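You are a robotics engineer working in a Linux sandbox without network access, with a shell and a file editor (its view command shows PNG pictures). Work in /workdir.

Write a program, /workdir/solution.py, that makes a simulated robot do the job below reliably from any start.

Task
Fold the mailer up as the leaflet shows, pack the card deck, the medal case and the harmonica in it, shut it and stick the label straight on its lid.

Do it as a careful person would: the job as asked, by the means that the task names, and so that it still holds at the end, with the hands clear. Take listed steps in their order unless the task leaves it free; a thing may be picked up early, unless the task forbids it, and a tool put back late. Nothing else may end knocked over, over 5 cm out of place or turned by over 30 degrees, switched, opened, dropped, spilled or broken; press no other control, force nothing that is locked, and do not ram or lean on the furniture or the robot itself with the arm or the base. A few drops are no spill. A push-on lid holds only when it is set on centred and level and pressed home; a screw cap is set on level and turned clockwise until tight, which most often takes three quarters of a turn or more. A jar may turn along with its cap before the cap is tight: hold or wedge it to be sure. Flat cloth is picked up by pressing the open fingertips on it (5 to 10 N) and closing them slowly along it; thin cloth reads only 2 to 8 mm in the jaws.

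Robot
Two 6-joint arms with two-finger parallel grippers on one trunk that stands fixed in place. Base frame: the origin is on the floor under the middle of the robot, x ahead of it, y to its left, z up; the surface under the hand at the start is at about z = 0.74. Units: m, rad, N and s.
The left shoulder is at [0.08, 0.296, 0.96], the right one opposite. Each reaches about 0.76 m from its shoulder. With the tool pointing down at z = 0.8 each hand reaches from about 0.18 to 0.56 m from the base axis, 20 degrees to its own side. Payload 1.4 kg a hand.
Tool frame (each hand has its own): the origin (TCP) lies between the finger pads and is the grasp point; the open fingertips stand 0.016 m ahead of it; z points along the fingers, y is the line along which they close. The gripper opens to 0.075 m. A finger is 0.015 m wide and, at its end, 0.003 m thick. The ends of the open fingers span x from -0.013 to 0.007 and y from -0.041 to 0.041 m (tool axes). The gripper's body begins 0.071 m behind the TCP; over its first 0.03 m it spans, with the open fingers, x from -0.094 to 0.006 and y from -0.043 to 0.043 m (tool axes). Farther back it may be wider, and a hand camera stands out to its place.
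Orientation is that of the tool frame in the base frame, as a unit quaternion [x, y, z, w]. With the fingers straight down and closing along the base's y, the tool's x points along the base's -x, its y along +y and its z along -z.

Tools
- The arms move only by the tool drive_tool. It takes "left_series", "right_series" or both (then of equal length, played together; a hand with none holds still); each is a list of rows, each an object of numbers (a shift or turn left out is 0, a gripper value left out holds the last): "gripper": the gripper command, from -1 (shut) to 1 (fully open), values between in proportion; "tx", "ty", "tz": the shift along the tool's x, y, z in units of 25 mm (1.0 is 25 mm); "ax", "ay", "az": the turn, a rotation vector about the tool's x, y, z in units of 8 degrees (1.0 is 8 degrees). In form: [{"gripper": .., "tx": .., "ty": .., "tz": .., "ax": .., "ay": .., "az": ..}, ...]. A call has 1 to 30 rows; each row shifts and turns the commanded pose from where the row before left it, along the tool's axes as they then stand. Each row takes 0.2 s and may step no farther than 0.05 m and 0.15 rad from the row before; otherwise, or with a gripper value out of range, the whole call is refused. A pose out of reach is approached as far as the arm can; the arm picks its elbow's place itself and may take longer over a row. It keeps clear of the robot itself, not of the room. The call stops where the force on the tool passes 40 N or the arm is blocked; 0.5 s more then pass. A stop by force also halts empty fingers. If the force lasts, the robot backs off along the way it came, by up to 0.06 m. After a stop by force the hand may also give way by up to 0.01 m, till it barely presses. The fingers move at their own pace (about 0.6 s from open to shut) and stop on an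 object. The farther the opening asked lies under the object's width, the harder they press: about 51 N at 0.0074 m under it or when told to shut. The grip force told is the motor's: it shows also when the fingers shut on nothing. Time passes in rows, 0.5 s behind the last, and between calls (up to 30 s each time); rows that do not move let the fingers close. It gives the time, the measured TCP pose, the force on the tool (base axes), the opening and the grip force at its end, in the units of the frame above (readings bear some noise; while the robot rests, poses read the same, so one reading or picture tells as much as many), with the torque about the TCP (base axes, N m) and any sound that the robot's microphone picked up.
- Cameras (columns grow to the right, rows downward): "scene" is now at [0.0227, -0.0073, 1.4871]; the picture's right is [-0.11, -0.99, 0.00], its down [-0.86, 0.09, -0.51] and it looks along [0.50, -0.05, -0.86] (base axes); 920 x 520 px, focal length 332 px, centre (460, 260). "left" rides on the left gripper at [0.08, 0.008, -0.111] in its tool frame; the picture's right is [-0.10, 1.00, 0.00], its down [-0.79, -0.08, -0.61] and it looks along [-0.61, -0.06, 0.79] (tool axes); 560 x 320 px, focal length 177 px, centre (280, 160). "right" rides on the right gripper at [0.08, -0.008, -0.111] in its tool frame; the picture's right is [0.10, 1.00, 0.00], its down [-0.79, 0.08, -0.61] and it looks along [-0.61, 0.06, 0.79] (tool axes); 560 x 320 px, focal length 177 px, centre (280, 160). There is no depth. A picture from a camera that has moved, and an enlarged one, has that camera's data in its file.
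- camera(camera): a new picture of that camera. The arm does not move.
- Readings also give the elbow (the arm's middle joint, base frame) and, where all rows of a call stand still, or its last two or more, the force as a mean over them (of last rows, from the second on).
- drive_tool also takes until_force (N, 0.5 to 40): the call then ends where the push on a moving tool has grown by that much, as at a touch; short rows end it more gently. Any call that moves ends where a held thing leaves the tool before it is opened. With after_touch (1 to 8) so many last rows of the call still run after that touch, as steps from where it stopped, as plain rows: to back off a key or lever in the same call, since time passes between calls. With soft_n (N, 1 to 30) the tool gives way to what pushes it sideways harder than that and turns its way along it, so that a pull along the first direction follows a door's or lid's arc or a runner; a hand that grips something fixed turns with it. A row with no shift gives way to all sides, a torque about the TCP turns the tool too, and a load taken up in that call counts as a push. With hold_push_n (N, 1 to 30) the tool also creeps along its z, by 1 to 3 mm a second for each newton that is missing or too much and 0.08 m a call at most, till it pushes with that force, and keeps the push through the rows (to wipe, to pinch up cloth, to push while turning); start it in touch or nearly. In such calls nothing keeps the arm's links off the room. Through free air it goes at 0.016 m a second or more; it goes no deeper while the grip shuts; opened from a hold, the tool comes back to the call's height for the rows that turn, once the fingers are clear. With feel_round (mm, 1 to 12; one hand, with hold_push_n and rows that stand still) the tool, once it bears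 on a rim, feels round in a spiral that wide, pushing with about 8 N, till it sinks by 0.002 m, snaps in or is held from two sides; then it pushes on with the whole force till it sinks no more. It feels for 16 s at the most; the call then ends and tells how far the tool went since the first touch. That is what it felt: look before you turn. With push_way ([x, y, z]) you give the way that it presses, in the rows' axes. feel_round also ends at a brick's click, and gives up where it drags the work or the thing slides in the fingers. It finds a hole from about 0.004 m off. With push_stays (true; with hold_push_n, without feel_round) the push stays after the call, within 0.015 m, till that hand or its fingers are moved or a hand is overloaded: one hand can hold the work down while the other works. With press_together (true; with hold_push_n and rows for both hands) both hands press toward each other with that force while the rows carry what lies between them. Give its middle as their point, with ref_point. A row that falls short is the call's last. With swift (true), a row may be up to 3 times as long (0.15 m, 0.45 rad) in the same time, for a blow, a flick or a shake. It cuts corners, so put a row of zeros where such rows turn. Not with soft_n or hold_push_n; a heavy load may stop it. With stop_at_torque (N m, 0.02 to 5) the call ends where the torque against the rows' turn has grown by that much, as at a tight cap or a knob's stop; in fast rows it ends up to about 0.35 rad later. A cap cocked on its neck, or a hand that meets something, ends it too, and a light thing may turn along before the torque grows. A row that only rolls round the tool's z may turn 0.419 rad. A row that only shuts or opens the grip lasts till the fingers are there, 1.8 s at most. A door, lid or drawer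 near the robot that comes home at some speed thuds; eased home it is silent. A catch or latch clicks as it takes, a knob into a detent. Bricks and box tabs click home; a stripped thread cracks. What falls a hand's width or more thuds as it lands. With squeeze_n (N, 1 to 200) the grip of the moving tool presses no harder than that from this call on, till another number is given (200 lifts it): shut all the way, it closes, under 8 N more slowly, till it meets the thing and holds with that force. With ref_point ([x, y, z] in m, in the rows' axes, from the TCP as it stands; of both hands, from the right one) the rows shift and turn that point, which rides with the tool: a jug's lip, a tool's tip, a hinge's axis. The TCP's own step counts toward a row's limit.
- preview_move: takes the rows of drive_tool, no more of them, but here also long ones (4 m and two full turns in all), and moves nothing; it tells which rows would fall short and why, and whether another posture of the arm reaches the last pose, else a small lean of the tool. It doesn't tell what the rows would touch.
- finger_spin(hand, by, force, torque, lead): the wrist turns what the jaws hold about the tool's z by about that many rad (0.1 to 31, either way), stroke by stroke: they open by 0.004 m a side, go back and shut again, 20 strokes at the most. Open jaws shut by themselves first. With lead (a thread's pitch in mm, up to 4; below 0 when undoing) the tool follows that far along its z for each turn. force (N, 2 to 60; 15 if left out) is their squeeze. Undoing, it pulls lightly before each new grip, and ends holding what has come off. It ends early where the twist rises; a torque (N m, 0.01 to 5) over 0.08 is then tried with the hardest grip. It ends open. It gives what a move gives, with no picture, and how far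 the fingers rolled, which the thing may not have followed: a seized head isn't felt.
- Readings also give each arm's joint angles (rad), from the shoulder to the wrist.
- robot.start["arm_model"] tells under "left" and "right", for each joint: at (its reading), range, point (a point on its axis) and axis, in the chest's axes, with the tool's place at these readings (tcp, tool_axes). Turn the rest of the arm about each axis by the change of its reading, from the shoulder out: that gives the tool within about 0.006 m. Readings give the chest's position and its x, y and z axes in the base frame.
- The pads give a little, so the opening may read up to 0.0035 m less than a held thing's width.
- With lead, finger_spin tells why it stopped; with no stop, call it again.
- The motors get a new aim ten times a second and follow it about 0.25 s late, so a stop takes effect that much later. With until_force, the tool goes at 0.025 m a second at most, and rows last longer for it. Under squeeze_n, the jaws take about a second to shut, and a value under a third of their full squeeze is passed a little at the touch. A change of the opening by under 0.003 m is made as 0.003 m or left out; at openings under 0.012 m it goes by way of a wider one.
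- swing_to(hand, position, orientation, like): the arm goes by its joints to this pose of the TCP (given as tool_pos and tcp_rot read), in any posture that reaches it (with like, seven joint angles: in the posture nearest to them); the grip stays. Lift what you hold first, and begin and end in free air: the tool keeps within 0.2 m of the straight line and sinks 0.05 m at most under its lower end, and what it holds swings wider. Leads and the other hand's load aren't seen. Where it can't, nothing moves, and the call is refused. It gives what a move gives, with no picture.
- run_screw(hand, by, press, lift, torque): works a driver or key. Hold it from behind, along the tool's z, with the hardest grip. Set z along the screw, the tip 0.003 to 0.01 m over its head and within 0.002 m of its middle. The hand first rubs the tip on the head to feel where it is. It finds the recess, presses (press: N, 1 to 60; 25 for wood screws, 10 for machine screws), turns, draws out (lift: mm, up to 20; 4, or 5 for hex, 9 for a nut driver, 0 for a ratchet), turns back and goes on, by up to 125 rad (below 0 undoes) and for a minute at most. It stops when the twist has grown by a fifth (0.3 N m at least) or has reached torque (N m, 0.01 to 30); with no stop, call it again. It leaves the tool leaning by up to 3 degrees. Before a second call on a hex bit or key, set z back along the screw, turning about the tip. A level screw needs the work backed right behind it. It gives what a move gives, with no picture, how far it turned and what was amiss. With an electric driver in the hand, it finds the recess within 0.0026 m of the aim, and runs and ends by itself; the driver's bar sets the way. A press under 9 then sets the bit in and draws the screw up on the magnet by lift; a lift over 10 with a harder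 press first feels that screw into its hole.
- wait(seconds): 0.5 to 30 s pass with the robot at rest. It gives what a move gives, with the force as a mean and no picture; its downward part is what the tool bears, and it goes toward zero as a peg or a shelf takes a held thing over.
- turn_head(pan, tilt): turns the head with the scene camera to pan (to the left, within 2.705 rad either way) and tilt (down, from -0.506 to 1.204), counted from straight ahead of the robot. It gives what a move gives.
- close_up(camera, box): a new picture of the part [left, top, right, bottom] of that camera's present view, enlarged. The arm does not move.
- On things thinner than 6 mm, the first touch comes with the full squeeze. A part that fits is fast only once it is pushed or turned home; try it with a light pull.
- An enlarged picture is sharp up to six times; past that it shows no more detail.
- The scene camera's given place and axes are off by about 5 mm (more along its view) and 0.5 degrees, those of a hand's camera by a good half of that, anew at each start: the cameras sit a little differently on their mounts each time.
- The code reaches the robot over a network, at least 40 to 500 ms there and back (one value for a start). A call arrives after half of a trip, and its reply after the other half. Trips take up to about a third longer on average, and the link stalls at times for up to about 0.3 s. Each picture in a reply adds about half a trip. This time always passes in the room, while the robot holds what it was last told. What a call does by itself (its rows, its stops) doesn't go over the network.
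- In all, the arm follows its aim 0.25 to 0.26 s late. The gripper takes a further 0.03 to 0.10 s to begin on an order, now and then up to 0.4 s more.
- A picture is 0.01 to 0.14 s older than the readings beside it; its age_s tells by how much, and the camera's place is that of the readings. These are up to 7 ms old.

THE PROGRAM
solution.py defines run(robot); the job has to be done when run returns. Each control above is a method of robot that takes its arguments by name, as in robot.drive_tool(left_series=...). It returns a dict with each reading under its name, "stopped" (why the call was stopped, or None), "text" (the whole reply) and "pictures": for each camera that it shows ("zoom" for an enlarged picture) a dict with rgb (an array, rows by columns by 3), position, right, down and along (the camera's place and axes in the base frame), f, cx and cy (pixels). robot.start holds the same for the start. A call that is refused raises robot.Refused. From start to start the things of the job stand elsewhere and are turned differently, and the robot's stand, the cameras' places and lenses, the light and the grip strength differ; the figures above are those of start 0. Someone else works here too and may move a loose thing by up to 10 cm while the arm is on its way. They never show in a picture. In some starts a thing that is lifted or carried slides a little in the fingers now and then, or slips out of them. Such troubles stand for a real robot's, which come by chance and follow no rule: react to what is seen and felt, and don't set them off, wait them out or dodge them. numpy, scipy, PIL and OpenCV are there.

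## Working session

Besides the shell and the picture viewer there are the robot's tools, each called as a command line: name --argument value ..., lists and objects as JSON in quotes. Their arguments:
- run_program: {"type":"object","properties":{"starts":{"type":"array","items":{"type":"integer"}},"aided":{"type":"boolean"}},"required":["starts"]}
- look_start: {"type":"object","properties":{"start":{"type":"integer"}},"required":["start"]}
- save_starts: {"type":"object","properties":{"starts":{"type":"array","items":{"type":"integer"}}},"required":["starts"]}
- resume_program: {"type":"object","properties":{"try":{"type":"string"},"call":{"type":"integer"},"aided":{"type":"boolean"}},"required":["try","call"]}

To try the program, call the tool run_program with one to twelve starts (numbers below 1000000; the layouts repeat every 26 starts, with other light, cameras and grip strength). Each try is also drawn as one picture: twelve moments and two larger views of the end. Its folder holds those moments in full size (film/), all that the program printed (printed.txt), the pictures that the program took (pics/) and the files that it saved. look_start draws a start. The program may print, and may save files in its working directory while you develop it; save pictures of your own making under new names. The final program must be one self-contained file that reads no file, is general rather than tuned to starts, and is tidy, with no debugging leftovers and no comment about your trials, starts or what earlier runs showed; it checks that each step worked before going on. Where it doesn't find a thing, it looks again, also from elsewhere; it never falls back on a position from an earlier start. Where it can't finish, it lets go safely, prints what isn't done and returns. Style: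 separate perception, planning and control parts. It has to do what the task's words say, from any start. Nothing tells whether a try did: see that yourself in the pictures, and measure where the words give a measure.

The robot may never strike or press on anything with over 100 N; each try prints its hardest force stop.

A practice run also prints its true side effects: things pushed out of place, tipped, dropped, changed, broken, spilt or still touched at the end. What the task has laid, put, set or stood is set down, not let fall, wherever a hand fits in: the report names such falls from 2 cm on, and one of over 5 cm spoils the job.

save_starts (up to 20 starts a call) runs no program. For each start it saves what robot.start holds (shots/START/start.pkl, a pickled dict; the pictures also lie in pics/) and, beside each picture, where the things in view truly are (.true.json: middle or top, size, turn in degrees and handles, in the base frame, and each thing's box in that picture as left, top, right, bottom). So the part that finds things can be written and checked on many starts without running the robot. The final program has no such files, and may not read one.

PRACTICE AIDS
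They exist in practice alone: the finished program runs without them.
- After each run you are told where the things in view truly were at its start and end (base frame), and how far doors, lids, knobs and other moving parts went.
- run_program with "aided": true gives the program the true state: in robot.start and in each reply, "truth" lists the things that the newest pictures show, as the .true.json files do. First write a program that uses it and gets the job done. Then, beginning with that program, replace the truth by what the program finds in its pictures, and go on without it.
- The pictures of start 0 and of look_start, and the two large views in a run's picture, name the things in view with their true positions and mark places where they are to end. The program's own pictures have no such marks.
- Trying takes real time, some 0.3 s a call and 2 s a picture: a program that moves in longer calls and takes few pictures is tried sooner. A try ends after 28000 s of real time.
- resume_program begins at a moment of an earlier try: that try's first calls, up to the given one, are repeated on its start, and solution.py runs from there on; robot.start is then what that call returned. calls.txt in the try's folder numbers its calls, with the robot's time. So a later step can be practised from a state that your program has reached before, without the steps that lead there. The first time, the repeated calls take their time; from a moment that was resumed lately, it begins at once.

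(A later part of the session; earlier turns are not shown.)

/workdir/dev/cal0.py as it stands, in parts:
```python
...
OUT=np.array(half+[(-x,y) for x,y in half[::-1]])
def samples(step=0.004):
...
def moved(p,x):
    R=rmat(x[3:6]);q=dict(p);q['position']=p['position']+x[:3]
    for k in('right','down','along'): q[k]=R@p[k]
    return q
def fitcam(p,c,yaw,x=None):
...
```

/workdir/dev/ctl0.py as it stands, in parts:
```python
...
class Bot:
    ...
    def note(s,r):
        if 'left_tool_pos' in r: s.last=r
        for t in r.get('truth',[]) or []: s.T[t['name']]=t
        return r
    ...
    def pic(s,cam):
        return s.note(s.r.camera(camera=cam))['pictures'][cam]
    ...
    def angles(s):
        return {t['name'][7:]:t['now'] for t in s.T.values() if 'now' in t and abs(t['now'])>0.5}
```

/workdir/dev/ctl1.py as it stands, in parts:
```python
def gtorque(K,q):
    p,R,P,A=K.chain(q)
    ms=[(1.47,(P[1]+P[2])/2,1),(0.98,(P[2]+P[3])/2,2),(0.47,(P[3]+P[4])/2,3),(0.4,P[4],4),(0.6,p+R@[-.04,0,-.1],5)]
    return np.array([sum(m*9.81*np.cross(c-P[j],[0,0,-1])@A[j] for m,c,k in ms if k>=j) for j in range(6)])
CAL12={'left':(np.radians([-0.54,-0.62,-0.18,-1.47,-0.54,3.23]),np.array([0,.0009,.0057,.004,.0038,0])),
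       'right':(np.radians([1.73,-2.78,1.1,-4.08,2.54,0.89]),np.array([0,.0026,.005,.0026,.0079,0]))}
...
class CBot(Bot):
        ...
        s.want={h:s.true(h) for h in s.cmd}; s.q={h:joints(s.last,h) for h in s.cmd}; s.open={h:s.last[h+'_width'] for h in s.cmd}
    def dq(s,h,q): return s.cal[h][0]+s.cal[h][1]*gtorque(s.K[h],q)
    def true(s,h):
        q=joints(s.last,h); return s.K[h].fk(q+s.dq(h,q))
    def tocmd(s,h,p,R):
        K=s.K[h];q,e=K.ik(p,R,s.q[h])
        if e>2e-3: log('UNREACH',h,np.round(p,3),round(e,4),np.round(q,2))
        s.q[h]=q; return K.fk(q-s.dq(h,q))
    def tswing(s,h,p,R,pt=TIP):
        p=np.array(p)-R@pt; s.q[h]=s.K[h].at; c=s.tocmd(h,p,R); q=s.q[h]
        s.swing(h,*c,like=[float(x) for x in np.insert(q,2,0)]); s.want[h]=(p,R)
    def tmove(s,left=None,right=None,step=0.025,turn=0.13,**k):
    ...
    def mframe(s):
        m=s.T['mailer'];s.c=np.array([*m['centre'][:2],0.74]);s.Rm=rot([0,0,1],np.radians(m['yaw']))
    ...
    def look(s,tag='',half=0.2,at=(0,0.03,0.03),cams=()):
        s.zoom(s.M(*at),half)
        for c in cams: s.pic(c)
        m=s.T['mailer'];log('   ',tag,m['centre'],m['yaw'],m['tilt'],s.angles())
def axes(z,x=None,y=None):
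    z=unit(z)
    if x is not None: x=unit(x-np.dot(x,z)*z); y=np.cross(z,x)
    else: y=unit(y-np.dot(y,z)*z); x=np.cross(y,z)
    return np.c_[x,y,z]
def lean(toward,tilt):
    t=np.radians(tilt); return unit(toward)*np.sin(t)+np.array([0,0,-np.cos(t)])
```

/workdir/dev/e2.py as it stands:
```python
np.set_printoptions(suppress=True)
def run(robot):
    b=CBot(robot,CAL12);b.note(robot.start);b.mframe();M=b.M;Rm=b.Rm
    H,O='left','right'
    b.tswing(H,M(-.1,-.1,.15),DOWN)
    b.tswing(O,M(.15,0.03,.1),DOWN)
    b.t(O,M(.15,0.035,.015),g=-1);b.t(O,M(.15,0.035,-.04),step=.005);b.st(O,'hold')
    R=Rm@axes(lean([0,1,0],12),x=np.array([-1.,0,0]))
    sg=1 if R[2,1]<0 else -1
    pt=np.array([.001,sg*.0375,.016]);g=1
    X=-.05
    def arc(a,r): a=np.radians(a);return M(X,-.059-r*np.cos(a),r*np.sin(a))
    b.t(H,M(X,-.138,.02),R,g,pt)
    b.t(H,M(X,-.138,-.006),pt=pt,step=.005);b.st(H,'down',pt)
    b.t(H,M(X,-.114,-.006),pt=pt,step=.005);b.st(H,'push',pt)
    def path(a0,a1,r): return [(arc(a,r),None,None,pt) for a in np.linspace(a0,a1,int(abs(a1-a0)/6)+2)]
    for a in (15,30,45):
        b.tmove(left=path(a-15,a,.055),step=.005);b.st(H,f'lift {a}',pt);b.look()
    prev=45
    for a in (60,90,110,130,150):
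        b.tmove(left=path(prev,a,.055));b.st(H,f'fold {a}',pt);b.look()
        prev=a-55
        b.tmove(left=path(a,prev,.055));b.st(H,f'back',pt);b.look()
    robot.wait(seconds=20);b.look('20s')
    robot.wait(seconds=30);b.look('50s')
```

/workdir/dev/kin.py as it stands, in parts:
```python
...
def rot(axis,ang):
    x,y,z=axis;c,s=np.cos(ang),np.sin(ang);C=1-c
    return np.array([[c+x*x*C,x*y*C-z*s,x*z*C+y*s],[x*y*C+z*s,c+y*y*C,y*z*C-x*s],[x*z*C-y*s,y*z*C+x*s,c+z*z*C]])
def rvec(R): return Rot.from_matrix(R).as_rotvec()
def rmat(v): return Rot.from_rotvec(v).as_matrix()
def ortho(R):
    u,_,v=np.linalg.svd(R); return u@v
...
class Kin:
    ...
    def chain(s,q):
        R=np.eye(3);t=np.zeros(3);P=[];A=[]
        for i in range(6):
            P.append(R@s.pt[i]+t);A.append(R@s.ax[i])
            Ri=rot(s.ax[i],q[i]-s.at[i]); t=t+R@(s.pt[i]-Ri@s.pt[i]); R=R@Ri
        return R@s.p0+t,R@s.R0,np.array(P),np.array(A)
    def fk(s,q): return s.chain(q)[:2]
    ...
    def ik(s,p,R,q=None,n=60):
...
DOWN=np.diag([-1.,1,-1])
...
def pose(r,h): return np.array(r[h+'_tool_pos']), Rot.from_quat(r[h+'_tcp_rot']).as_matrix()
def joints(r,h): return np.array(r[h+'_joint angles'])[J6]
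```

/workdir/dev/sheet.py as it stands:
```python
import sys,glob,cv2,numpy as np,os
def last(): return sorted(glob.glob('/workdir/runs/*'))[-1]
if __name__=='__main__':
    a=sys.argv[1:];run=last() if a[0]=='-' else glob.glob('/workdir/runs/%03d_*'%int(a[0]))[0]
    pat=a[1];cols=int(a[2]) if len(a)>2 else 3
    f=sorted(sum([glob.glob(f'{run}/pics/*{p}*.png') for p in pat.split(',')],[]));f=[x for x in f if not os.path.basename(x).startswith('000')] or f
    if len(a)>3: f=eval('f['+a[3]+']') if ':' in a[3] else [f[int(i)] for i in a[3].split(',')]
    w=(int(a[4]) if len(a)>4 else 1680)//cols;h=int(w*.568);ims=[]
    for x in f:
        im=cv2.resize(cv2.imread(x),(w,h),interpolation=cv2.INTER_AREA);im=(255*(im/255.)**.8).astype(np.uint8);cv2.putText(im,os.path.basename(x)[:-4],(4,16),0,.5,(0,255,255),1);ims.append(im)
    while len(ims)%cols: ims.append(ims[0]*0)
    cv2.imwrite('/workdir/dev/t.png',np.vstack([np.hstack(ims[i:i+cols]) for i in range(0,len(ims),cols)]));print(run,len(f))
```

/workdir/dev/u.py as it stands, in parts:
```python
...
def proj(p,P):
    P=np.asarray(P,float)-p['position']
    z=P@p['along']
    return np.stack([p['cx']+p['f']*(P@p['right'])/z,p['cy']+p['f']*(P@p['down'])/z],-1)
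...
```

View /workdir/dev/t.png

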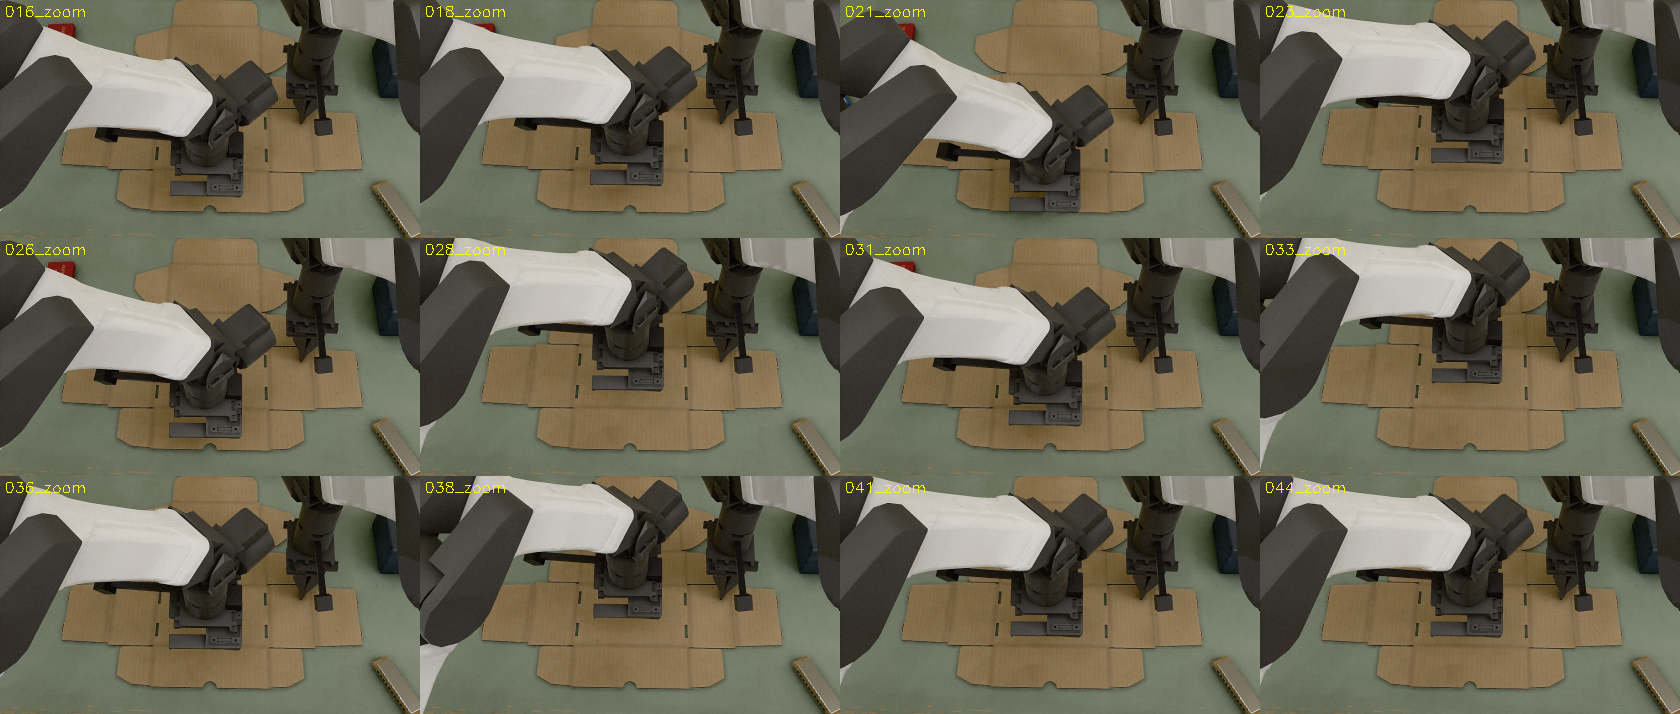

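```bash
cd /workdir/dev; cat > cal2.py <<'E'
from cal0 import *
exec(open('ctl1.py').read().split('CAL12')[0])
np.set_printoptions(suppress=True,linewidth=200)
def measure(p,W,WN,rad=3):
    im=p['rgb'].astype(np.float32)
    uv=proj(p,W);T=np.cross(WN,[0,0,1]);t=proj(p,W+T*1e-3)-uv;n=np.c_[-t[:,1],t[:,0]];n/=np.linalg.norm(n,axis=1)[:,None]
    n*=np.sign(np.sum(n*(proj(p,W+WN*1e-3)-uv),1))[:,None]
    ts=np.arange(-rad-3,rad+3.1,.25);S=(uv[:,None]+ts[None,:,None]*n[:,None]-.5).astype(np.float32)
    pr=cv2.remap(im,S[...,0],S[...,1],cv2.INTER_LINEAR)
    ins=pr[:,:8].mean(1);R=pr[...,0]
    g=R[:,:-4]-R[:,4:];tt=ts[2:-2];k=np.clip(np.argmax(g,1),1,len(tt)-2);ii=np.arange(len(k))
    w=np.clip(g-.5*g[ii,k][:,None],0,None)*(np.abs(tt[None]-tt[k][:,None])<1.6);off=(w*tt).sum(1)/(w.sum(1)+1e-9)
    H,Wd=im.shape[:2];out=pr[:,-6:].mean(1)
    good=(g[ii,k]>.1*ins[:,0])&(np.abs(off)<rad)&((ins[:,0]-ins[:,1])>.1*ins[:,0])&(ins[:,0]>60)&(out[:,1]>out[:,0])&(out.sum(1)>.4*ins.sum(1))&(uv[:,0]>8)&(uv[:,1]>8)&(uv[:,0]<Wd-8)&(uv[:,1]<H-8)&((W-p['position'])@p['along']>.03)
    return uv+off[:,None]*n,n,good
if __name__=='__main__':
    data,m,st=pickle.load(open('../runs/005_start12/data.pkl','rb'))
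    P,N,I=samples();Rm=rot([0,0,1],np.radians(m['yaw']));c=np.array([*m['centre'][:2],.743])
    W=np.c_[P,0*I]@Rm.T+c;WN=np.c_[N,0*I]@Rm.T
    nE=len(OUT)//2;E=np.where(I<nE,I,len(OUT)-2-I)
    obs=[]
    for h,p,r in data:
        x=fitcam(p,m['centre'],m['yaw'])[0];x[2]+=.0015
        t,n,g=measure(moved(p,x),W,WN);obs.append([h,p,r,x,t[g],n[g],g])
    # free cameras + symmetric per-edge offsets and slopes
    S=np.zeros(len(P))
    for i in set(I): k=I==i;S[k]=np.linspace(-1,1,k.sum())*(1 if i<nE else -1)
    e=np.zeros((nE,2))
    for it in range(12):
        A=[];B=[]
        for o in obs:
            h,p,r,x,t,n,g=o;Wg=(W+WN*(e[E,0]+e[E,1]*S)[:,None])[g]
            f=lambda x:np.sum((proj(moved(p,x),Wg)-t)*n,1)
            s=least_squares(lambda x:np.r_[f(x),x/.05],x,loss='cauchy',f_scale=.3,x_scale=.01);o[3]=x=s.x
            sc=np.sum((proj(moved(p,x),Wg+WN[g]*1e-3)-proj(moved(p,x),Wg))*n,1)*1e3;res=f(x);w=1/np.sqrt(1+(res/.3)**2)
            M=np.zeros((g.sum(),nE,2));M[np.arange(g.sum()),E[g],0]=sc*w;M[np.arange(g.sum()),E[g],1]=sc*w*S[g];A.append(M.reshape(g.sum(),-1));B.append(-res*w)
        A=np.vstack(A+[np.eye(nE*2)*300]);B=np.concatenate(B+[-e.ravel()*300]);e+=np.linalg.lstsq(A,B,rcond=None)[0].reshape(nE,2)
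    print('rms',np.std(B))
    for i in range(nE):
        if i in set(E): print(OUT[i],OUT[i+1],np.round(e[i]*1e3,2))
    out=[]
    for h,p,r,x,t,n,g in obs:
        if r:
            tp,tR=pose(r,h);R=rmat(x[3:]);out.append((h,joints(r,h),tp,tR,p['position']+x[:3]+R@(tp-p['position']),R@tR,0,g.sum()))
    pickle.dump((out,st),open('cal.pkl','wb'))
E
python3 cal2.py; python3 cal1.py | grep -v '^ *\['
```

```text
rms 0.1421227709017532
[ 0.011  -0.1315] [ 0.095  -0.1315] [0.16 0.01]
[ 0.095 -0.13 ] [ 0.123 -0.128] [-0.25  0.02]
[ 0.123 -0.128] [ 0.149 -0.115] [-0.34 -0.51]
[ 0.149 -0.115] [ 0.149  -0.0655] [0.1  0.03]
[ 0.0983 -0.0605] [ 0.1713 -0.0605] [-0.09 -0.02]
[ 0.1713 -0.0565] [ 0.2487 -0.054 ] [-0.38 -0.36]
[ 0.2487 -0.054 ] [0.2487 0.054 ] [-0.35  0.05]
[0.2487 0.054 ] [0.1713 0.0565] [-0.45  0.24]
[0.1713 0.0605] [0.0983 0.0605] [-0.15 -0.02]
[0.149  0.0655] [0.149 0.115] [0.29 0.03]
[0.149 0.115] [0.123 0.128] [-0.15  0.52]
[0.123 0.128] [0.095 0.13 ] [-0.12 -0.01]
[0.105 0.137] [0.12  0.146] [-1.19 -0.06]
[0.12  0.146] [0.136 0.163] [-0.62  0.24]
[0.136 0.163] [0.15  0.183] [0.08 0.17]
[0.15  0.183] [0.15   0.2175] [0.44 0.05]
[0.15   0.2175] [0.0873 0.24  ] [ 0.02 -0.07]
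[0.0822 0.2469] [0.0822 0.2935] [-0.    0.03]
[0.0822 0.2935] [0.0763 0.3076] [ 0.21 -0.17]
[0.0763 0.3076] [0.0622 0.3135] [0.02 0.23]
[0.0622 0.3135] [0.     0.3135] [-0.12  0.09]
off left rms [0.85 1.41 1.87 0.18 0.22 0.23] off [-0.49  0.13  1.1  -1.21 -0.44  3.3 ] cam [-6.1  1.3  0.5] [ 0.2  -0.32 -0.07] w -0.33 sag [0. 0. 0. 0. 0. 0.] bl [0. 0. 0. 0. 0. 0.]
off right rms [4.   2.7  1.66 0.71 1.05 0.24] off [ 1.83 -0.74  0.21 -1.6   2.45  1.02] cam [-3.3 -2.   9.3] [-0.41 -0.48  0.04] w 0.64 sag [0. 0. 0. 0. 0. 0.] bl [0. 0. 0. 0. 0. 0.]
off+sag left rms [0.88 1.16 1.74 0.16 0.18 0.23] off [-0.47 -0.98  0.27 -1.27 -0.46  3.32] cam [-6.5  1.7  1.9] [ 0.13 -0.32 -0.08] w -0.26 sag [0.     0.0014 0.0036 0.0075 0.0069 0.0009] bl [0. 0. 0. 0. 0. 0.]
off+sag right rms [4.01 2.65 1.58 0.66 1.03 0.23] off [ 1.86 -2.36  1.12 -1.59  2.47  1.06] cam [-3.1 -1.9 11.3] [-0.4  -0.41  0.04] w 0.68 sag [-0.      0.0021 -0.0027  0.0095  0.0279 -0.    ] bl [0. 0. 0. 0. 0. 0.]
off+sag+bl left rms [0.82 1.1  1.73 0.17 0.17 0.21] off [-0.47 -0.91  0.23 -2.17 -0.47  3.32] cam [-6.5  1.7  2.2] [ 0.12 -0.33 -0.08] w -0.23 sag [0.     0.0014 0.0037 0.0066 0.0006 0.0002] bl [ 0.   -0.14  0.04  0.99  0.1   0.8 ]
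off+sag+bl right rms [3.84 2.64 1.62 0.68 1.02 0.23] off [ 1.88 -1.94  1.42 -1.93  2.5   1.09] cam [-2.9 -1.7 11.1] [-0.43 -0.39  0.04] w 0.76 sag [ 0.      0.0019 -0.0044  0.0035  0.0284 -0.    ] bl [ 0.   -0.31  0.23  0.5   0.   -0.07]
```

```bash
cd /workdir/dev; cat >> cal2.py <<'E'
    pickle.dump((obs,W+WN*(e[E,0]+e[E,1]*S)[:,None],st),open('obs.pkl','wb'))
E
python3 cal2.py >/dev/null; cat > cal3.py <<'E'
from cal2 import *
obs,W,st=pickle.load(open('obs.pkl','rb'))
c=np.array([.41,.033,0])
for h in ('left','right'):
    K=Kin(st,h);D=[o for o in obs if o[0]==h];n_=len(D)
    pre=[]
    for _,p,r,x,t,n,g in D:
        q=joints(r,h);tp,tR=pose(r,h);pre.append((q,gtorque(K,q),tR.T@(p['position']-tp),tR.T@np.c_[p['right'],p['down'],p['along']]))
    cp=np.mean([a[2] for a in pre],0);cR=ortho(np.mean([a[3] for a in pre],0))
    print('cam',cp,np.std([a[2] for a in pre],0))
    def f(x,sig):
        R_=[];Ww=(W-c)@rot([0,0,1],x[14]).T+c+[x[12],x[13],x[21]]
        for i,((_,p,r,x0,t,n,g),(q,G,_,_)) in enumerate(zip(D,pre)):
            tp,tR=K.fk(q+x[:6]+x[15:21]*G+x[22+6*i:28+6*i]);C=tR@rmat(x[9:12])@cR
            pp=dict(p,position=tp+tR@(cp+x[6:9]),right=C[:,0],down=C[:,1],along=C[:,2])
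            e=np.sum((proj(pp,Ww[g])-t)*n,1)/.4
            R_.append(e/np.sqrt(np.sqrt(1+e*e)))
        return np.r_[np.concatenate(R_),x[:6]/.05,x[6:9]/.003,x[9:12]/.005,x[12:14]/.0005,x[14]/.005,x[15:21]/.005,x[21]/.0003,x[22:]/sig]
    x=np.zeros(22+6*n_)
    for sig in (1e-5,.004):
        s=least_squares(f,x,args=(sig,),x_scale=.01,method='lm');x=s.x
        print(h,sig,'cost',s.cost,len(s.fun),'off',np.round(np.degrees(x[:6]),2),'cam',np.round(x[6:9]*1e3,1),np.round(np.degrees(x[9:12]),2),'w',np.round(np.degrees(x[14]),2),'sag',np.round(x[15:21],4))
    for i in range(n_):
        q,G=pre[i][:2];qq=q+x[:6]+x[15:21]*G
        print(np.round(np.degrees(x[22+6*i:28+6*i]),2),np.round(G,2),np.round((K.fk(qq+x[22+6*i:28+6*i])[0]-K.fk(qq)[0])*1e3,1))
E
time python3 cal3.py
```

```text
cam [ 0.08036568  0.00764242 -0.11255091] [0.00042842 0.0004872  0.00024225]
left 1e-05 cost 1146.3143387285927 1787 off [-0.77 -0.44 -0.4  -0.76 -0.98  3.1 ] cam [-5.6  1.1  2.1] [-0.14 -0.38 -0.06] w 0.11 sag [ 0.      0.001   0.0033  0.0024 -0.0001  0.0027]
left 0.004 cost 303.33930491526064 1787 off [-0.33 -1.04  0.7  -1.08 -0.26  3.56] cam [-5.2  2.2  3.7] [ 0.2  -0.21 -0.09] w 0.08 sag [0.     0.0012 0.0017 0.006  0.0001 0.0004]
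[ 0.16  0.24  0.05 -0.16 -0.02 -0.06] [ 0.   10.52  4.96  0.61 -0.2   0.01] [-0.9 -1.1 -2.1]
[ 0.18 -0.02 -0.07 -0.06  0.06  0.12] [ 0.    9.32  4.78  0.36  0.01 -0.  ] [ 0.1 -1.3  0.4]
[-0.15  0.02  0.1   0.08  0.2  -0.51] [ 0.    8.6   4.72  0.85  0.15 -0.01] [ 0.3  1.7 -1.3]
[-0.02 -0.37 -0.    0.17 -0.1   0.23] [ 0.   11.24  5.09  0.28  0.2  -0.01] [-0.3 -0.1  3. ]
[ 0.1   0.16 -0.   -0.04 -0.04  0.06] [ 0.   11.1   5.16  0.5  -0.05  0.  ] [-0.8 -0.6 -1.4]
[ 0.17  0.11 -0.01  0.06  0.06 -0.33] [ 0.    5.36  4.38  0.84 -0.02 -0.01] [-1.1 -0.3 -0.9]
[-0.12  0.05  0.07 -0.03 -0.05 -0.32] [ 0.   11.23  5.43  0.79 -0.08  0.  ] [ 0.4  1.2 -0.8]
[-0.03 -0.14 -0.23  0.29  0.01  0.05] [ 0.    8.98  5.25  0.64  0.04 -0.  ] [0.4 0.1 1.9]
[ 0.17  0.25  0.16 -0.15  0.1   0.15] [ 0.   11.06  4.94  0.27 -0.09  0.01] [-1.3 -0.  -2.4]
[-0.2  -0.19  0.12  0.12 -0.01  0.04] [ 0.   12.67  5.01  0.17  0.07 -0.  ] [0.4 1.6 1.1]
[-0.19 -0.31 -0.04 -0.09 -0.09  0.28] [0.   9.95 4.41 0.06 0.17 0.  ] [2.1 0.6 2.3]
[ 0.13 -0.07 -0.21  0.15  0.05 -0.1 ] [0.   5.61 5.13 0.8  0.04 0.  ] [ 0.4 -0.9  1.3]
[-0.03  0.   -0.04 -0.01 -0.   -0.09] [ 0.    8.82  4.61  0.56 -0.04  0.  ] [0.4 0.1 0.2]
[ 0.08  0.29  0.22 -0.15 -0.04  0.39] [ 0.   11.41  4.88  0.11 -0.21  0.01] [-1.2  0.2 -3.1]
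[-0.25 -0.03 -0.12 -0.18 -0.12  0.1 ] [ 0.   10.51  4.37  0.21  0.01  0.  ] [2.2 0.3 0.5]
cam [ 0.08018878 -0.00782403 -0.11143481] [0.00048671 0.00033479 0.00065367]
right 1e-05 cost 806.5959803585456 980 off [ 1.52 -3.48 -0.14 -3.92  1.86  0.4 ] cam [-3.1 -0.   2.1] [ 0.35 -0.18  0.01] w 0.45 sag [0.     0.0049 0.0049 0.0063 0.0074 0.0012]
right 0.004 cost 106.56661665225992 980 off [ 1.88 -3.22  1.86 -3.89  2.49  0.57] cam [-4.4 -1.6  7.1] [-0.07 -0.11  0.04] w 0.55 sag [ 0.      0.002   0.0041  0.0038  0.0023 -0.0001]
[ 0.2   0.13  0.17  0.13  0.18 -0.25] [ 0.   11.13  5.41  0.7  -0.06  0.01] [-1.6 -0.9 -1.9]
[ 0.04  0.08 -0.19 -0.13  0.23  0.21] [ 0.    9.92  4.86  0.15  0.05 -0.  ] [ 1.2  0.9 -0. ]
[-0.11  0.03 -0.16 -0.25  0.12  0.04] [ 0.   10.74  4.45 -0.05  0.11 -0.  ] [ 2.1  0.3 -0.2]
[ 0.23  0.25  0.17 -0.11 -0.2   0.33] [ 0.   11.62  4.76  0.05 -0.05  0.  ] [-2.5  0.8 -2.5]
[-0.08  0.02  0.43  0.47 -0.01  0.32] [ 0.   12.47  5.08  0.24  0.02  0.  ] [-2.2 -3.  -2. ]
[ 0.01  0.04  0.14  0.1  -0.23  0.25] [ 0.   12.05  4.66  0.05 -0.23 -0.  ] [-1.3 -0.6 -1.3]
[-0.06 -0.02 -0.1   0.05 -0.01 -0.18] [ 0.   10.01  5.24  0.62 -0.03 -0.  ] [ 0.6 -0.1  0.6]
[ 0.01  0.08 -0.08 -0.05 -0.04 -0.19] [ 0.    8.7   4.81  0.83 -0.06  0.01] [0.3 0.7 0. ]
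[-0.   -0.08 -0.14 -0.14  0.01 -0.  ] [ 0.   10.18  5.05  0.33  0.1   0.  ] [1.  0.9 1.4]
[ 0.02 -0.23  0.09  0.1   0.15  0.01] [ 0.   11.17  5.26  0.42 -0.01  0.  ] [-0.3 -0.5  1.5]
[-0.03 -0.02 -0.26  0.07 -0.12 -0.25] [ 0.    8.45  5.03  0.64 -0.05 -0.  ] [0.8 0.9 1.3]
[-0.1  -0.07 -0.06 -0.02  0.03  0.02] [0.   8.65 5.34 0.95 0.09 0.01] [ 0.9 -0.6  1. ]
[ 0.21  0.06 -0.03 -0.05  0.15 -0.22] [ 0.    9.67  5.12  0.59  0.03 -0.  ] [-0.6  0.8 -0.3]
[ 0.05 -0.13 -0.01 -0.17 -0.08  0.07] [ 0.   10.72  4.9   0.17  0.05  0.  ] [0.3 1.1 0.9]
[-0.37 -0.17  0.04 -0.03 -0.17 -0.18] [ 0.   10.54  4.37  0.21  0.01  0.  ] [ 1.5 -1.7  1. ]
real	0m25.593s
user	0m25.140s
sys	0m0.153s
```

```bash
cd /workdir/dev; cat > cal4.py <<'E'
from cal2 import *
obs,W,st=pickle.load(open('obs.pkl','rb'))
def skew(v): return np.array([[0,-v[2],v[1]],[v[2],0,-v[0]],[-v[1],v[0],0]])
def design(K,q,at):
    """columns: motion (dp at point `at`, dw) per parameter"""
    p,R,P,A=K.chain(q);G=gtorque(K,q);cols={}
    J=np.vstack([np.cross(A,at-P).T,A.T])
    cols['off']=J;cols['sag']=J*G;cols['bl']=J*np.tanh(G/.05);cols['gain']=J*(q-np.array([.6,.7,1.5,.8,1.5,0]))
    Rl=np.eye(3);T=[];Rr=[]
    for i in range(6):
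        T.append(np.vstack([Rl,np.zeros((3,3))]));Rr.append(np.vstack([-skew(at-P[i])@Rl,Rl]))
        Rl=Rl@rot(K.ax[i],q[i]-K.at[i])
    cols['baseT']=T[0];cols['baseR']=Rr[0];cols['linkT']=np.hstack(T[1:]);cols['linkR']=np.hstack(Rr[1:])
    cols['camT']=np.vstack([R,np.zeros((3,3))]);cols['camR']=np.vstack([np.zeros((3,3)),R])
    cols['yaw']=np.r_[np.cross([0,0,1],at-[.41,.033,0]),0,0,1][:,None]
    return cols
for h in ('left','right'):
    K=Kin(st,h);D=[]
    for _,p,r,x,t,n,g in [o for o in obs if o[0]==h]:
        f=lambda x:np.sum((proj(moved(p,x),W[g])-t)*n,1)
        Jm=np.array([(f(x+1e-5*np.eye(6)[i])-f(x))/1e-5 for i in range(6)]).T
        C=np.linalg.inv(Jm.T@Jm/.5**2+np.eye(6)/.05**2)
        D.append((design(K,joints(r,h),p['position']),x,C))
    base=dict(off=.04,camT=.003,camR=.005,yaw=.005)
    for name,extra,play in [('base',{},0),('base',{},.002),('sag',dict(sag=.003),.002),('tilt',dict(baseR=.01),.002),('tilt',dict(baseR=.01),.001),('tilt',dict(baseR=.01),.0005),('tilt+T',dict(baseR=.01,baseT=.003),.001),('tilt+T+sag',dict(baseR=.01,baseT=.003,sag=.003),.001),('+bl',dict(baseR=.01,baseT=.003,sag=.003,bl=.005),.001),
        ('+linkT',dict(baseR=.01,baseT=.003,sag=.003,linkT=.001),.001),('+linkR',dict(baseR=.01,baseT=.003,sag=.003,linkR=.003),.001),('+gain',dict(baseR=.01,baseT=.003,sag=.003,gain=.01),.001)]:
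        pr={**base,**extra};H=np.vstack([np.hstack([d[0][k] for k in pr]) for d in D]);s=np.concatenate([[pr[k]]*D[0][0][k].shape[1] for k in pr])
        y=np.concatenate([d[1] for d in D]);Nn=np.zeros((len(y),len(y)))
        for i,d in enumerate(D): Nn[6*i:6*i+6,6*i:6*i+6]=d[2]+play**2*d[0]['off']@d[0]['off'].T
        S_=H*s**2@H.T+Nn;a=np.linalg.solve(S_,y);x=s**2*(H.T@a);res=(y-H@x).reshape(-1,6)
        print(h,f'{name:12s}{play} nll {0.5*y@a+.5*np.linalg.slogdet(S_)[1]:.1f} chi {y@a:.0f}/{len(y)} med',np.round(np.median(np.abs(res),0)*[1e3,1e3,1e3,57,57,57],2))
        if name=='tilt+T+sag':
            i=0
            for k in pr: m=D[0][0][k].shape[1];print('     ',k,np.round(x[i:i+m]*(1e3 if k[-1]=='T' else 57.3),2));i+=m
E
python3 cal4.py
```

```text
left base        0 nll 4502.6 chi 10328/90 med [2.42 1.46 1.2  0.24 0.43 0.12]
left base        0.002 nll -431.7 chi 238/90 med [0.93 0.61 1.95 0.16 0.18 0.2 ]
left sag         0.002 nll -436.3 chi 222/90 med [0.86 0.86 1.66 0.12 0.09 0.2 ]
left tilt        0.002 nll -484.2 chi 127/90 med [0.66 0.49 0.61 0.12 0.13 0.11]
left tilt        0.001 nll -454.2 chi 257/90 med [0.6  0.53 0.57 0.11 0.1  0.11]
left tilt        0.0005 nll -313.7 chi 595/90 med [0.63 0.58 0.63 0.12 0.13 0.11]
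left tilt+T      0.001 nll -501.7 chi 154/90 med [0.42 0.55 0.35 0.09 0.08 0.11]
left tilt+T+sag  0.001 nll -512.0 chi 125/90 med [0.32 0.51 0.25 0.06 0.08 0.11]
      off [-0.39  0.06 -0.06 -0.65 -1.29  3.62]
      camT [-5.83  2.53  2.28]
      camR [ 0.2  -0.28 -0.12]
      yaw [-0.05]
      baseR [ 0.66 -0.86  0.02]
      baseT [-2.14  2.68 -2.05]
      sag [0.   0.04 0.06 0.39 0.22 0.  ]
left +bl         0.001 nll -516.4 chi 111/90 med [0.33 0.56 0.16 0.04 0.03 0.09]
left +linkT      0.001 nll -510.0 chi 119/90 med [0.34 0.43 0.24 0.06 0.09 0.1 ]
left +linkR      0.001 nll -508.4 chi 120/90 med [0.29 0.45 0.2  0.06 0.07 0.09]
left +gain       0.001 nll -510.4 chi 107/90 med [0.39 0.66 0.2  0.05 0.05 0.09]
right base        0 nll 2625.1 chi 6434/90 med [3.15 3.7  1.72 0.49 0.93 0.14]
right base        0.002 nll -394.9 chi 235/90 med [2.15 1.84 1.22 0.34 0.3  0.17]
right sag         0.002 nll -398.9 chi 222/90 med [1.86 1.82 1.14 0.3  0.33 0.17]
right tilt        0.002 nll -411.3 chi 198/90 med [2.01 1.61 1.3  0.27 0.2  0.1 ]
right tilt        0.001 nll -308.9 chi 458/90 med [1.93 1.94 1.42 0.3  0.24 0.1 ]
right tilt        0.0005 nll -12.3 chi 1095/90 med [2.31 2.02 1.45 0.31 0.41 0.06]
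right tilt+T      0.001 nll -455.5 chi 159/90 med [1.01 1.33 1.37 0.27 0.27 0.08]
right tilt+T+sag  0.001 nll -462.4 chi 138/90 med [0.98 1.33 1.18 0.23 0.23 0.09]
      off [ 1.13  1.08 -1.27 -3.31  1.71  0.27]
      camT [-4.29 -1.54  2.13]
      camR [-0.02  0.04  0.02]
      yaw [-0.33]
      baseR [-0.2  -1.01  0.07]
      baseT [-9.68 -2.93  0.16]
      sag [ 0.   -0.01  0.21  0.28  0.1  -0.01]
right +bl         0.001 nll -467.0 chi 122/90 med [1.09 1.38 1.24 0.29 0.13 0.07]
right +linkT      0.001 nll -468.9 chi 120/90 med [1.   1.23 1.15 0.19 0.22 0.08]
right +linkR      0.001 nll -461.8 chi 132/90 med [0.88 1.2  1.26 0.22 0.21 0.11]
right +gain       0.001 nll -465.2 chi 117/90 med [1.26 1.01 0.92 0.16 0.19 0.07]
```

```bash
cd /workdir/dev; cat > armm.py <<'E'
def gtorque(K,q):
    p,R,P,A=K.chain(q)
    ms=[(1.47,(P[1]+P[2])/2,1),(0.98,(P[2]+P[3])/2,2),(0.47,(P[3]+P[4])/2,3),(0.4,P[4],4),(0.6,p+R@[-.04,0,-.1],5)]
    return np.array([sum(m*9.81*np.cross(c-P[j],[0,0,-1])@A[j] for m,c,k in ms if k>=j) for j in range(6)])
PRIOR=np.r_[[.04]*6,[.012]*3,[.005]*3,[.003]*3,[.005]*3,[.003]*6]
def err(K,x,q,G=None):
    G=gtorque(K,q) if G is None else G
    p0,R0=K.fk(q);p,R=K.fk(q+x[:6]+x[18:24]*G);B=rmat(x[6:9])
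    p=K.pt[0]+x[9:12]+B@(p-K.pt[0]);E=B@R@R0.T
    return E,p-E@p0
E
cat > cal5.py <<'E'
from cal2 import *
exec(open('armm.py').read())
obs,W,st=pickle.load(open('obs.pkl','rb'));res={}
for h in ('left','right'):
    K=Kin(st,h);D=[]
    for _,p,r,x,t,n,g in [o for o in obs if o[0]==h]:
        f=lambda x:np.sum((proj(moved(p,x),W[g])-t)*n,1)
        Jm=np.array([(f(x+1e-5*np.eye(6)[i])-f(x))/1e-5 for i in range(6)]).T
        q=joints(r,h);_,_,P_,A=K.chain(q);J=np.vstack([np.cross(A,p['position']-P_).T,A.T])
        C=np.linalg.inv(Jm.T@Jm/.5**2+np.eye(6)/.05**2)+.0012**2*J@J.T
        D.append((q,gtorque(K,q),p['position'],pose(r,h)[1],x,np.linalg.inv(np.linalg.cholesky(C))))
    def f(x):
        o=[]
        for q,G,c,R,m,L in D:
            E,t=err(K,x,q,G);o.append(L@np.r_[E@(c+R@x[12:15])+t-c-m[:3],rvec(E@R@rmat(x[15:18])@R.T@rmat(m[3:]).T)])
        return np.r_[np.concatenate(o),x/PRIOR]
    s=least_squares(f,np.zeros(24),x_scale=PRIOR,loss='soft_l1',f_scale=2);res[h]=[round(float(v),5) for v in s.x];print(h,s.cost,np.round(s.x*1e3,1))
open('cal12.py','w').write('CAL12='+repr(res)+'\n')
E
python3 cal5.py
python3 - <<'E'
s=open('/workdir/dev/ctl1.py').read()
s=s[s.index('TIP='):]
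s=s.replace("""    def dq(s,h,q): return s.cal[h][0]+s.cal[h][1]*gtorque(s.K[h],q)
""","").replace("q=joints(s.last,h); return s.K[h].fk(q+s.dq(h,q))","E,t=err(s.K[h],np.array(s.cal[h]),joints(s.last,h));p,R=pose(s.last,h); return E@p+t,E@R")
s=s.replace("""        K=s.K[h];q,e=K.ik(p,R,s.q[h])
""","""        K=s.K[h];q=s.q[h];c=(p,R)
        for _ in range(3):
            q,e=K.ik(*c,q);E,t=err(K,np.array(s.cal[h]),q);c=(E.T@(p-t),E.T@R)
""").replace("s.q[h]=q; return K.fk(q-s.dq(h,q))","s.q[h]=q; return c")
open('/workdir/dev/ctl2.py','w').write(s)
s=open('/workdir/dev/e2.py').read()
s=s.replace("""    b.t(H,M(X,-.138,.02),R,g,pt)
    b.t(H,M(X,-.138,-.006),pt=pt,step=.005);b.st(H,'down',pt)
    b.t(H,M(X,-.114,-.006),pt=pt,step=.005);b.st(H,'push',pt)
""","""    b.t(H,M(X,-.141,.02),R,g,pt)
    b.t(H,M(X,-.141,-.005),pt=pt,step=.005);b.st(H,'down',pt);b.pic(H)
    b.t(H,M(X,-.112,-.003),pt=pt,step=.005);b.st(H,'push',pt);b.pic(H)
""").replace("b.st(H,f'lift {a}',pt);b.look()","b.st(H,f'lift {a}',pt);b.look(cams=[H])\n        if b.angles().get('front wall',0)<5: return")
open('/workdir/dev/e2.py','w').write(s)
E
echo 'cd /workdir; cat dev/kin.py dev/ctl0.py dev/armm.py dev/cal12.py dev/ctl2.py dev/$1.py > solution.py' > mk.sh; sh mk.sh e2
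```

```text
left 44.44574743533596 [ -5.   -0.4   0.6 -12.3 -22.7  64.3  12.6 -14.6   0.5  -1.6   3.1  -2.   -5.7   2.3   2.3   3.7  -4.5  -1.8   0.    0.7   1.    7.    2.9   0. ]
right 47.52951807232397 [ 14.1  22.4 -21.7 -57.3  30.2   4.1  -3.  -18.6   1.2 -12.   -1.    0.2  -4.2  -1.6   2.5  -0.3   0.9   0.5   0.   -0.2   3.3   5.1   0.9  -0.1]
```

run_program --starts '[12]' --aided true

```text
start 12: the program ran to its end; ended at 17 s after 12 calls; force stops 0; side effects: keepsake box right side is still touched; picture: runs/010_start12/film.png
truly, at the start (base frame, m): mailer middle [0.41, 0.033, 0.741], turned -87.0 degrees; card deck middle [0.47, 0.441, 0.748], turned -139.0 degrees; mailer inside top [0.414, 0.033, 0.743], turned -87.0 degrees; medal case middle [0.597, 0.334, 0.748], turned -174.0 degrees; harmonica middle [0.296, -0.266, 0.748], turned -151.0 degrees; label middle [0.524, -0.319, 0.815], turned -88.0 degrees; mailer left front ear middle [0.31, 0.15, 0.741], turned to -0.0 degrees (shut 90.0, open 0.0); mailer left wall top middle [0.402, 0.208, 0.741], turned to 0.0 degrees (shut 90.0, open 0.0); mailer left inner wall middle [0.4, 0.247, 0.741], turned to 0.0 degrees (shut 90.0, open 0.0); mailer left outer wall middle [0.403, 0.168, 0.741], turned to -0.0 degrees (shut 90.0, open 0.0); mailer right front ear middle [0.321, -0.093, 0.741], turned to -0.0 degrees (shut 90.0, open 0.0); mailer front wall middle [0.315, 0.029, 0.741], turned to -0.0 degrees (shut 90.0, open 0.0); mailer left back ear middle [0.498, 0.159, 0.741], turned to 0.0 degrees (shut 90.0, open 0.0); mailer right outer wall middle [0.416, -0.102, 0.741], turned to -0.0 degrees (shut 90.0, open 0.0); mailer right wall top middle [0.418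, -0.142, 0.741], turned to 0.0 degrees (shut 90.0, open 0.0); mailer back wall middle [0.505, 0.037, 0.741], turned to -0.0 degrees (shut 90.0, open 0.0)
truly, at the end (base frame, m): mailer middle [0.412, 0.034, 0.742], turned -88.0 degrees; card deck middle [0.47, 0.441, 0.748], turned -139.0 degrees; mailer inside top [0.416, 0.034, 0.743], turned -88.0 degrees; medal case middle [0.597, 0.334, 0.748], turned -174.0 degrees; harmonica middle [0.296, -0.266, 0.748], turned -151.0 degrees; label middle [0.524, -0.319, 0.815], turned -88.0 degrees; mailer right outer wall middle [0.416, -0.101, 0.741], turned to -0.0 degrees (shut 90.0, open 0.0); mailer right wall top middle [0.418, -0.141, 0.741], turned to 0.2 degrees (shut 90.0, open 0.0); mailer front wall middle [0.317, 0.031, 0.742], turned to 1.0 degrees (shut 90.0, open 0.0); mailer right back ear middle [0.51, -0.084, 0.742], turned to 0.9 degrees (shut 90.0, open 0.0); mailer right inner wall middle [0.419, -0.18, 0.742], turned to -0.0 degrees (shut 90.0, open 0.0); mailer left front ear middle [0.314, 0.152, 0.742], turned to -0.0 degrees (shut 90.0, open 0.0); mailer left outer wall middle [0.408, 0.169, 0.742], turned to 0.3 degrees (shut 90.0, open 0.0); mailer right front ear middle [0.322, -0.09, 0.742], turned to 0.7 degrees (shut 90.0, open 0.0); mailer right lid wing middle [0.605, -0.074, 0.742], turned to 0.8 degrees (shut 90.0, open 0.0); mailer left wall top middle [0.406, 0.209, 0.742], turned to -0.1 degrees (shut 90.0, open 0.0)
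truly, parts that move: mailer left front ear turns from 90 (shut) to 0 (open) degrees: -0 at the start, -0 to -0 on the way, -0 at the end; mailer left wall top turns from 90 (shut) to 0 (open) degrees: 0 at the start, -0.1 to 0 on the way, -0.1 at the end; mailer left inner wall turns from 90 (shut) to 0 (open) degrees: 0 at the start, 0 to 0 on the way, 0 at the end; mailer left outer wall turns from 90 (shut) to 0 (open) degrees: -0 at the start, -0 to 0.3 on the way, 0.3 at the end; mailer right front ear turns from 90 (shut) to 0 (open) degrees: -0 at the start, -0 to 0.7 on the way, 0.7 at the end; mailer front wall turns from 90 (shut) to 0 (open) degrees: -0 at the start, -0 to 1 on the way, 1 at the end; mailer left back ear turns from 90 (shut) to 0 (open) degrees: 0 at the start, 0 to 0 on the way, 0 at the end; mailer right outer wall turns from 90 (shut) to 0 (open) degrees: -0 at the start, -0 to -0 on the way, -0 at the end
```

```bash
cd /workdir; cat $(ls -d runs/* | tail -1)/log.txt | cut -c1-200; python3 dev/sheet.py - zoom,left 4 0:16
```

```text
hold t=7.0 r at=[149.5  36.    0.6] want=[150.  35. -40.] F=[ 2.  -4.  14.5] w=0.0  
down t=12.3 l at=[ -49.  -140.2   -1.7] want=[ -50. -141.   -5.] F=[-1.  -0.5  2.9] w=0.0749  
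push t=14.6 l at=[ -52.5 -128.    -1.8] want=[ -50. -112.   -3.] F=[-0.9 -3.2  1.7] w=0.0749  
lift 15 t=16.6 l at=[ -50.6 -116.8   11.4] want=[ -50.  -112.1   14.2] F=[0.7 0.3 0. ] w=0.0749  
     [0.412, 0.034, 0.742] -88.0 0 {'right front ear': 0.7, 'front wall': 1.0, 'right back ear': 0.9, 'right lid wing': 0.8}
/workdir/runs/010_start12 4
```

View /workdir/dev/t.png

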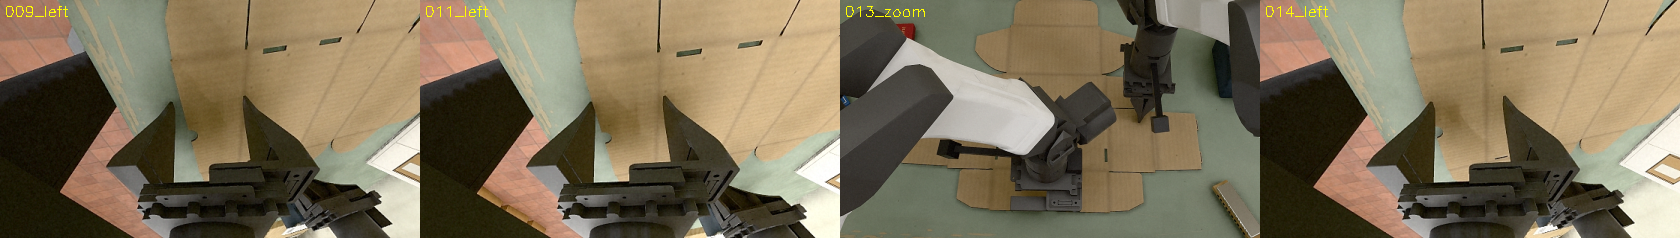

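```bash
cd /workdir; cat > dev/e2.py <<'E'
np.set_printoptions(suppress=True)
def run(robot):
    b=CBot(robot,CAL12);b.note(robot.start);b.mframe();M=b.M;Rm=b.Rm
    H,O='left','right'
    b.tswing(H,M(-.1,-.15,.15),DOWN)
    b.tswing(O,M(.02,0.045,.1),Rm@axes(lean([-1,-1,0],25),x=np.array([1.,-1,0])))
    b.t(O,M(.02,0.045,.015),g=-1);b.t(O,M(.02,0.045,0),step=.005);b.t(O,M(.02,0.045,-.05),step=.01);b.st(O,'hold')
    R=Rm@axes(lean([0,1,0],10),x=np.array([1.,0,0]) if 0 else np.array([-1.,0,0]))
    sg=1 if R[2,1]<0 else -1
    pt=np.array([.001,sg*.02,.016]);g=.04/.075*2-1
    X=-.03
    def arc(a,r): a=np.radians(a);return M(X,-.059-r*np.cos(a),r*np.sin(a))
    b.t(H,M(X,-.141,.02),R,g,pt)
    b.t(H,M(X,-.141,-.005),pt=pt,step=.005);b.st(H,'down',pt)
    b.t(H,M(X,-.10,-.003),pt=pt,step=.005);b.st(H,'push',pt);b.pic(H)
    def path(a0,a1,r): return [(arc(a,r),None,None,pt) for a in np.linspace(a0,a1,int(abs(a1-a0)/6)+2)]
    for a in (5,10,15,22,30,45):
        aa=np.radians(a);b.t(H,M(X,-.059-.072*np.cos(aa)+.031*(1-a/90),.072*np.sin(aa)),pt=pt,step=.003);b.st(H,f'lift {a}',pt);b.look(cams=[H])
        if a>=15 and b.angles().get('front wall',0)<3: return
    prev=45
    for a in (60,90,110,130):
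        b.tmove(left=path(prev,a,.055));b.st(H,f'fold {a}',pt);b.look()
        prev=a-55
        b.tmove(left=path(a,prev,.055));b.st(H,f'back',pt);b.look()
    robot.wait(seconds=20);b.look('20s')
    robot.wait(seconds=30);b.look('50s')
E
sh dev/mk.sh e2
```

```text
(no output)
```

run_program --starts '[12]' --aided true

```text
start 12: the program crashed; ended at 1 s after 2 calls; force stops 0; side effects: none; picture: runs/011_start12/film.png
truly, at the start (base frame, m): mailer middle [0.41, 0.033, 0.741], turned -87.0 degrees; card deck middle [0.47, 0.441, 0.748], turned -139.0 degrees; mailer inside top [0.414, 0.033, 0.743], turned -87.0 degrees; medal case middle [0.597, 0.334, 0.748], turned -174.0 degrees; harmonica middle [0.296, -0.266, 0.748], turned -151.0 degrees; label middle [0.524, -0.319, 0.815], turned -88.0 degrees; mailer left front ear middle [0.31, 0.15, 0.741], turned to -0.0 degrees (shut 90.0, open 0.0); mailer left wall top middle [0.402, 0.208, 0.741], turned to 0.0 degrees (shut 90.0, open 0.0); mailer left inner wall middle [0.4, 0.247, 0.741], turned to 0.0 degrees (shut 90.0, open 0.0); mailer left outer wall middle [0.403, 0.168, 0.741], turned to -0.0 degrees (shut 90.0, open 0.0); mailer right front ear middle [0.321, -0.093, 0.741], turned to -0.0 degrees (shut 90.0, open 0.0); mailer front wall middle [0.315, 0.029, 0.741], turned to -0.0 degrees (shut 90.0, open 0.0); mailer left back ear middle [0.498, 0.159, 0.741], turned to 0.0 degrees (shut 90.0, open 0.0); mailer right outer wall middle [0.416, -0.102, 0.741], turned to -0.0 degrees (shut 90.0, open 0.0); mailer right wall top middle [0.418, -0.142, 0.741], turned to 0.0 degrees (shut 90.0, open 0.0); mailer back wall middle [0.505, 0.037, 0.741], turned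 to -0.0 degrees (shut 90.0, open 0.0)
truly, at the end (base frame, m): mailer middle [0.41, 0.033, 0.741], turned -87.0 degrees; card deck middle [0.47, 0.441, 0.748], turned -139.0 degrees; mailer inside top [0.414, 0.033, 0.743], turned -87.0 degrees; medal case middle [0.597, 0.334, 0.748], turned -174.0 degrees; harmonica middle [0.296, -0.266, 0.748], turned -151.0 degrees; label middle [0.524, -0.319, 0.815], turned -88.0 degrees; mailer left front ear middle [0.31, 0.15, 0.741], turned to -0.0 degrees (shut 90.0, open 0.0); mailer front wall middle [0.315, 0.029, 0.741], turned to -0.0 degrees (shut 90.0, open 0.0); mailer left outer wall middle [0.403, 0.168, 0.741], turned to -0.0 degrees (shut 90.0, open 0.0); mailer left wall top middle [0.402, 0.208, 0.741], turned to 0.0 degrees (shut 90.0, open 0.0); mailer left inner wall middle [0.4, 0.247, 0.741], turned to 0.0 degrees (shut 90.0, open 0.0); mailer right front ear middle [0.321, -0.093, 0.741], turned to -0.0 degrees (shut 90.0, open 0.0); mailer left back ear middle [0.498, 0.159, 0.741], turned to 0.0 degrees (shut 90.0, open 0.0); mailer right outer wall middle [0.416, -0.102, 0.741], turned to -0.0 degrees (shut 90.0, open 0.0); mailer back wall middle [0.505, 0.037, 0.741], turned to -0.0 degrees (shut 90.0, open 0.0); mailer right wall top middle [0.418, -0.142, 0.741], turned to 0.0 degrees (shut 90.0, open 0.0)
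truly, parts that move: mailer left front ear turns from 90 (shut) to 0 (open) degrees: -0 at the start, -0 to -0 on the way, -0 at the end; mailer left wall top turns from 90 (shut) to 0 (open) degrees: 0 at the start, 0 to 0 on the way, 0 at the end; mailer left inner wall turns from 90 (shut) to 0 (open) degrees: 0 at the start, 0 to 0 on the way, 0 at the end; mailer left outer wall turns from 90 (shut) to 0 (open) degrees: -0 at the start, -0 to -0 on the way, -0 at the end; mailer right front ear turns from 90 (shut) to 0 (open) degrees: -0 at the start, -0 to -0 on the way, -0 at the end; mailer front wall turns from 90 (shut) to 0 (open) degrees: -0 at the start, -0 to -0 on the way, -0 at the end; mailer left back ear turns from 90 (shut) to 0 (open) degrees: 0 at the start, 0 to 0 on the way, 0 at the end; mailer right outer wall turns from 90 (shut) to 0 (open) degrees: -0 at the start, -0 to -0 on the way, -0 at the end
Traceback (most recent call last):
  File "solution.py", line 165, in run
    b.tswing(O,M(.02,0.045,.1),Rm@axes(lean([-1,-1,0],25),x=np.array([1.,-1,0])))
    ~~~~~~~~^^^^^^^^^^^^^^^^^^^^^^^^^^^^^^^^^^^^^^^^^^^^^^^^^^^^^^^^^^^^^^^^^^^^^
  File "solution.py", line 123, in tswing
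    s.swing(h,*c,like=[float(x) for x in np.insert(q,2,0)]); s.want[h]=(p,R)
    ~~~~~~~^^^^^^^^^^^^^^^^^^^^^^^^^^^^^^^^^^^^^^^^^^^^^^^^
  File "solution.py", line 60, in swing
    s.note(s.r.swing_to(hand=h,position=[float(x) for x in p],orientation=[float(x) for x in Rot.from_matrix(R).as_quat()],**k)); s.cmd[h]=(np.array(p,float),R)
           ~~~~~~~~~~~~^^^^^^^^^^^^^^^^^^^^^^^^^^^^^^^^^^^^^^^^^^^^^^^^^^^^^^^^^^^^^^^^^^^^^^^^^^^^^^^^^^^^^^^^^^^^^^^^^^^^^^^^
Refused: it found no way there; nothing moved
```

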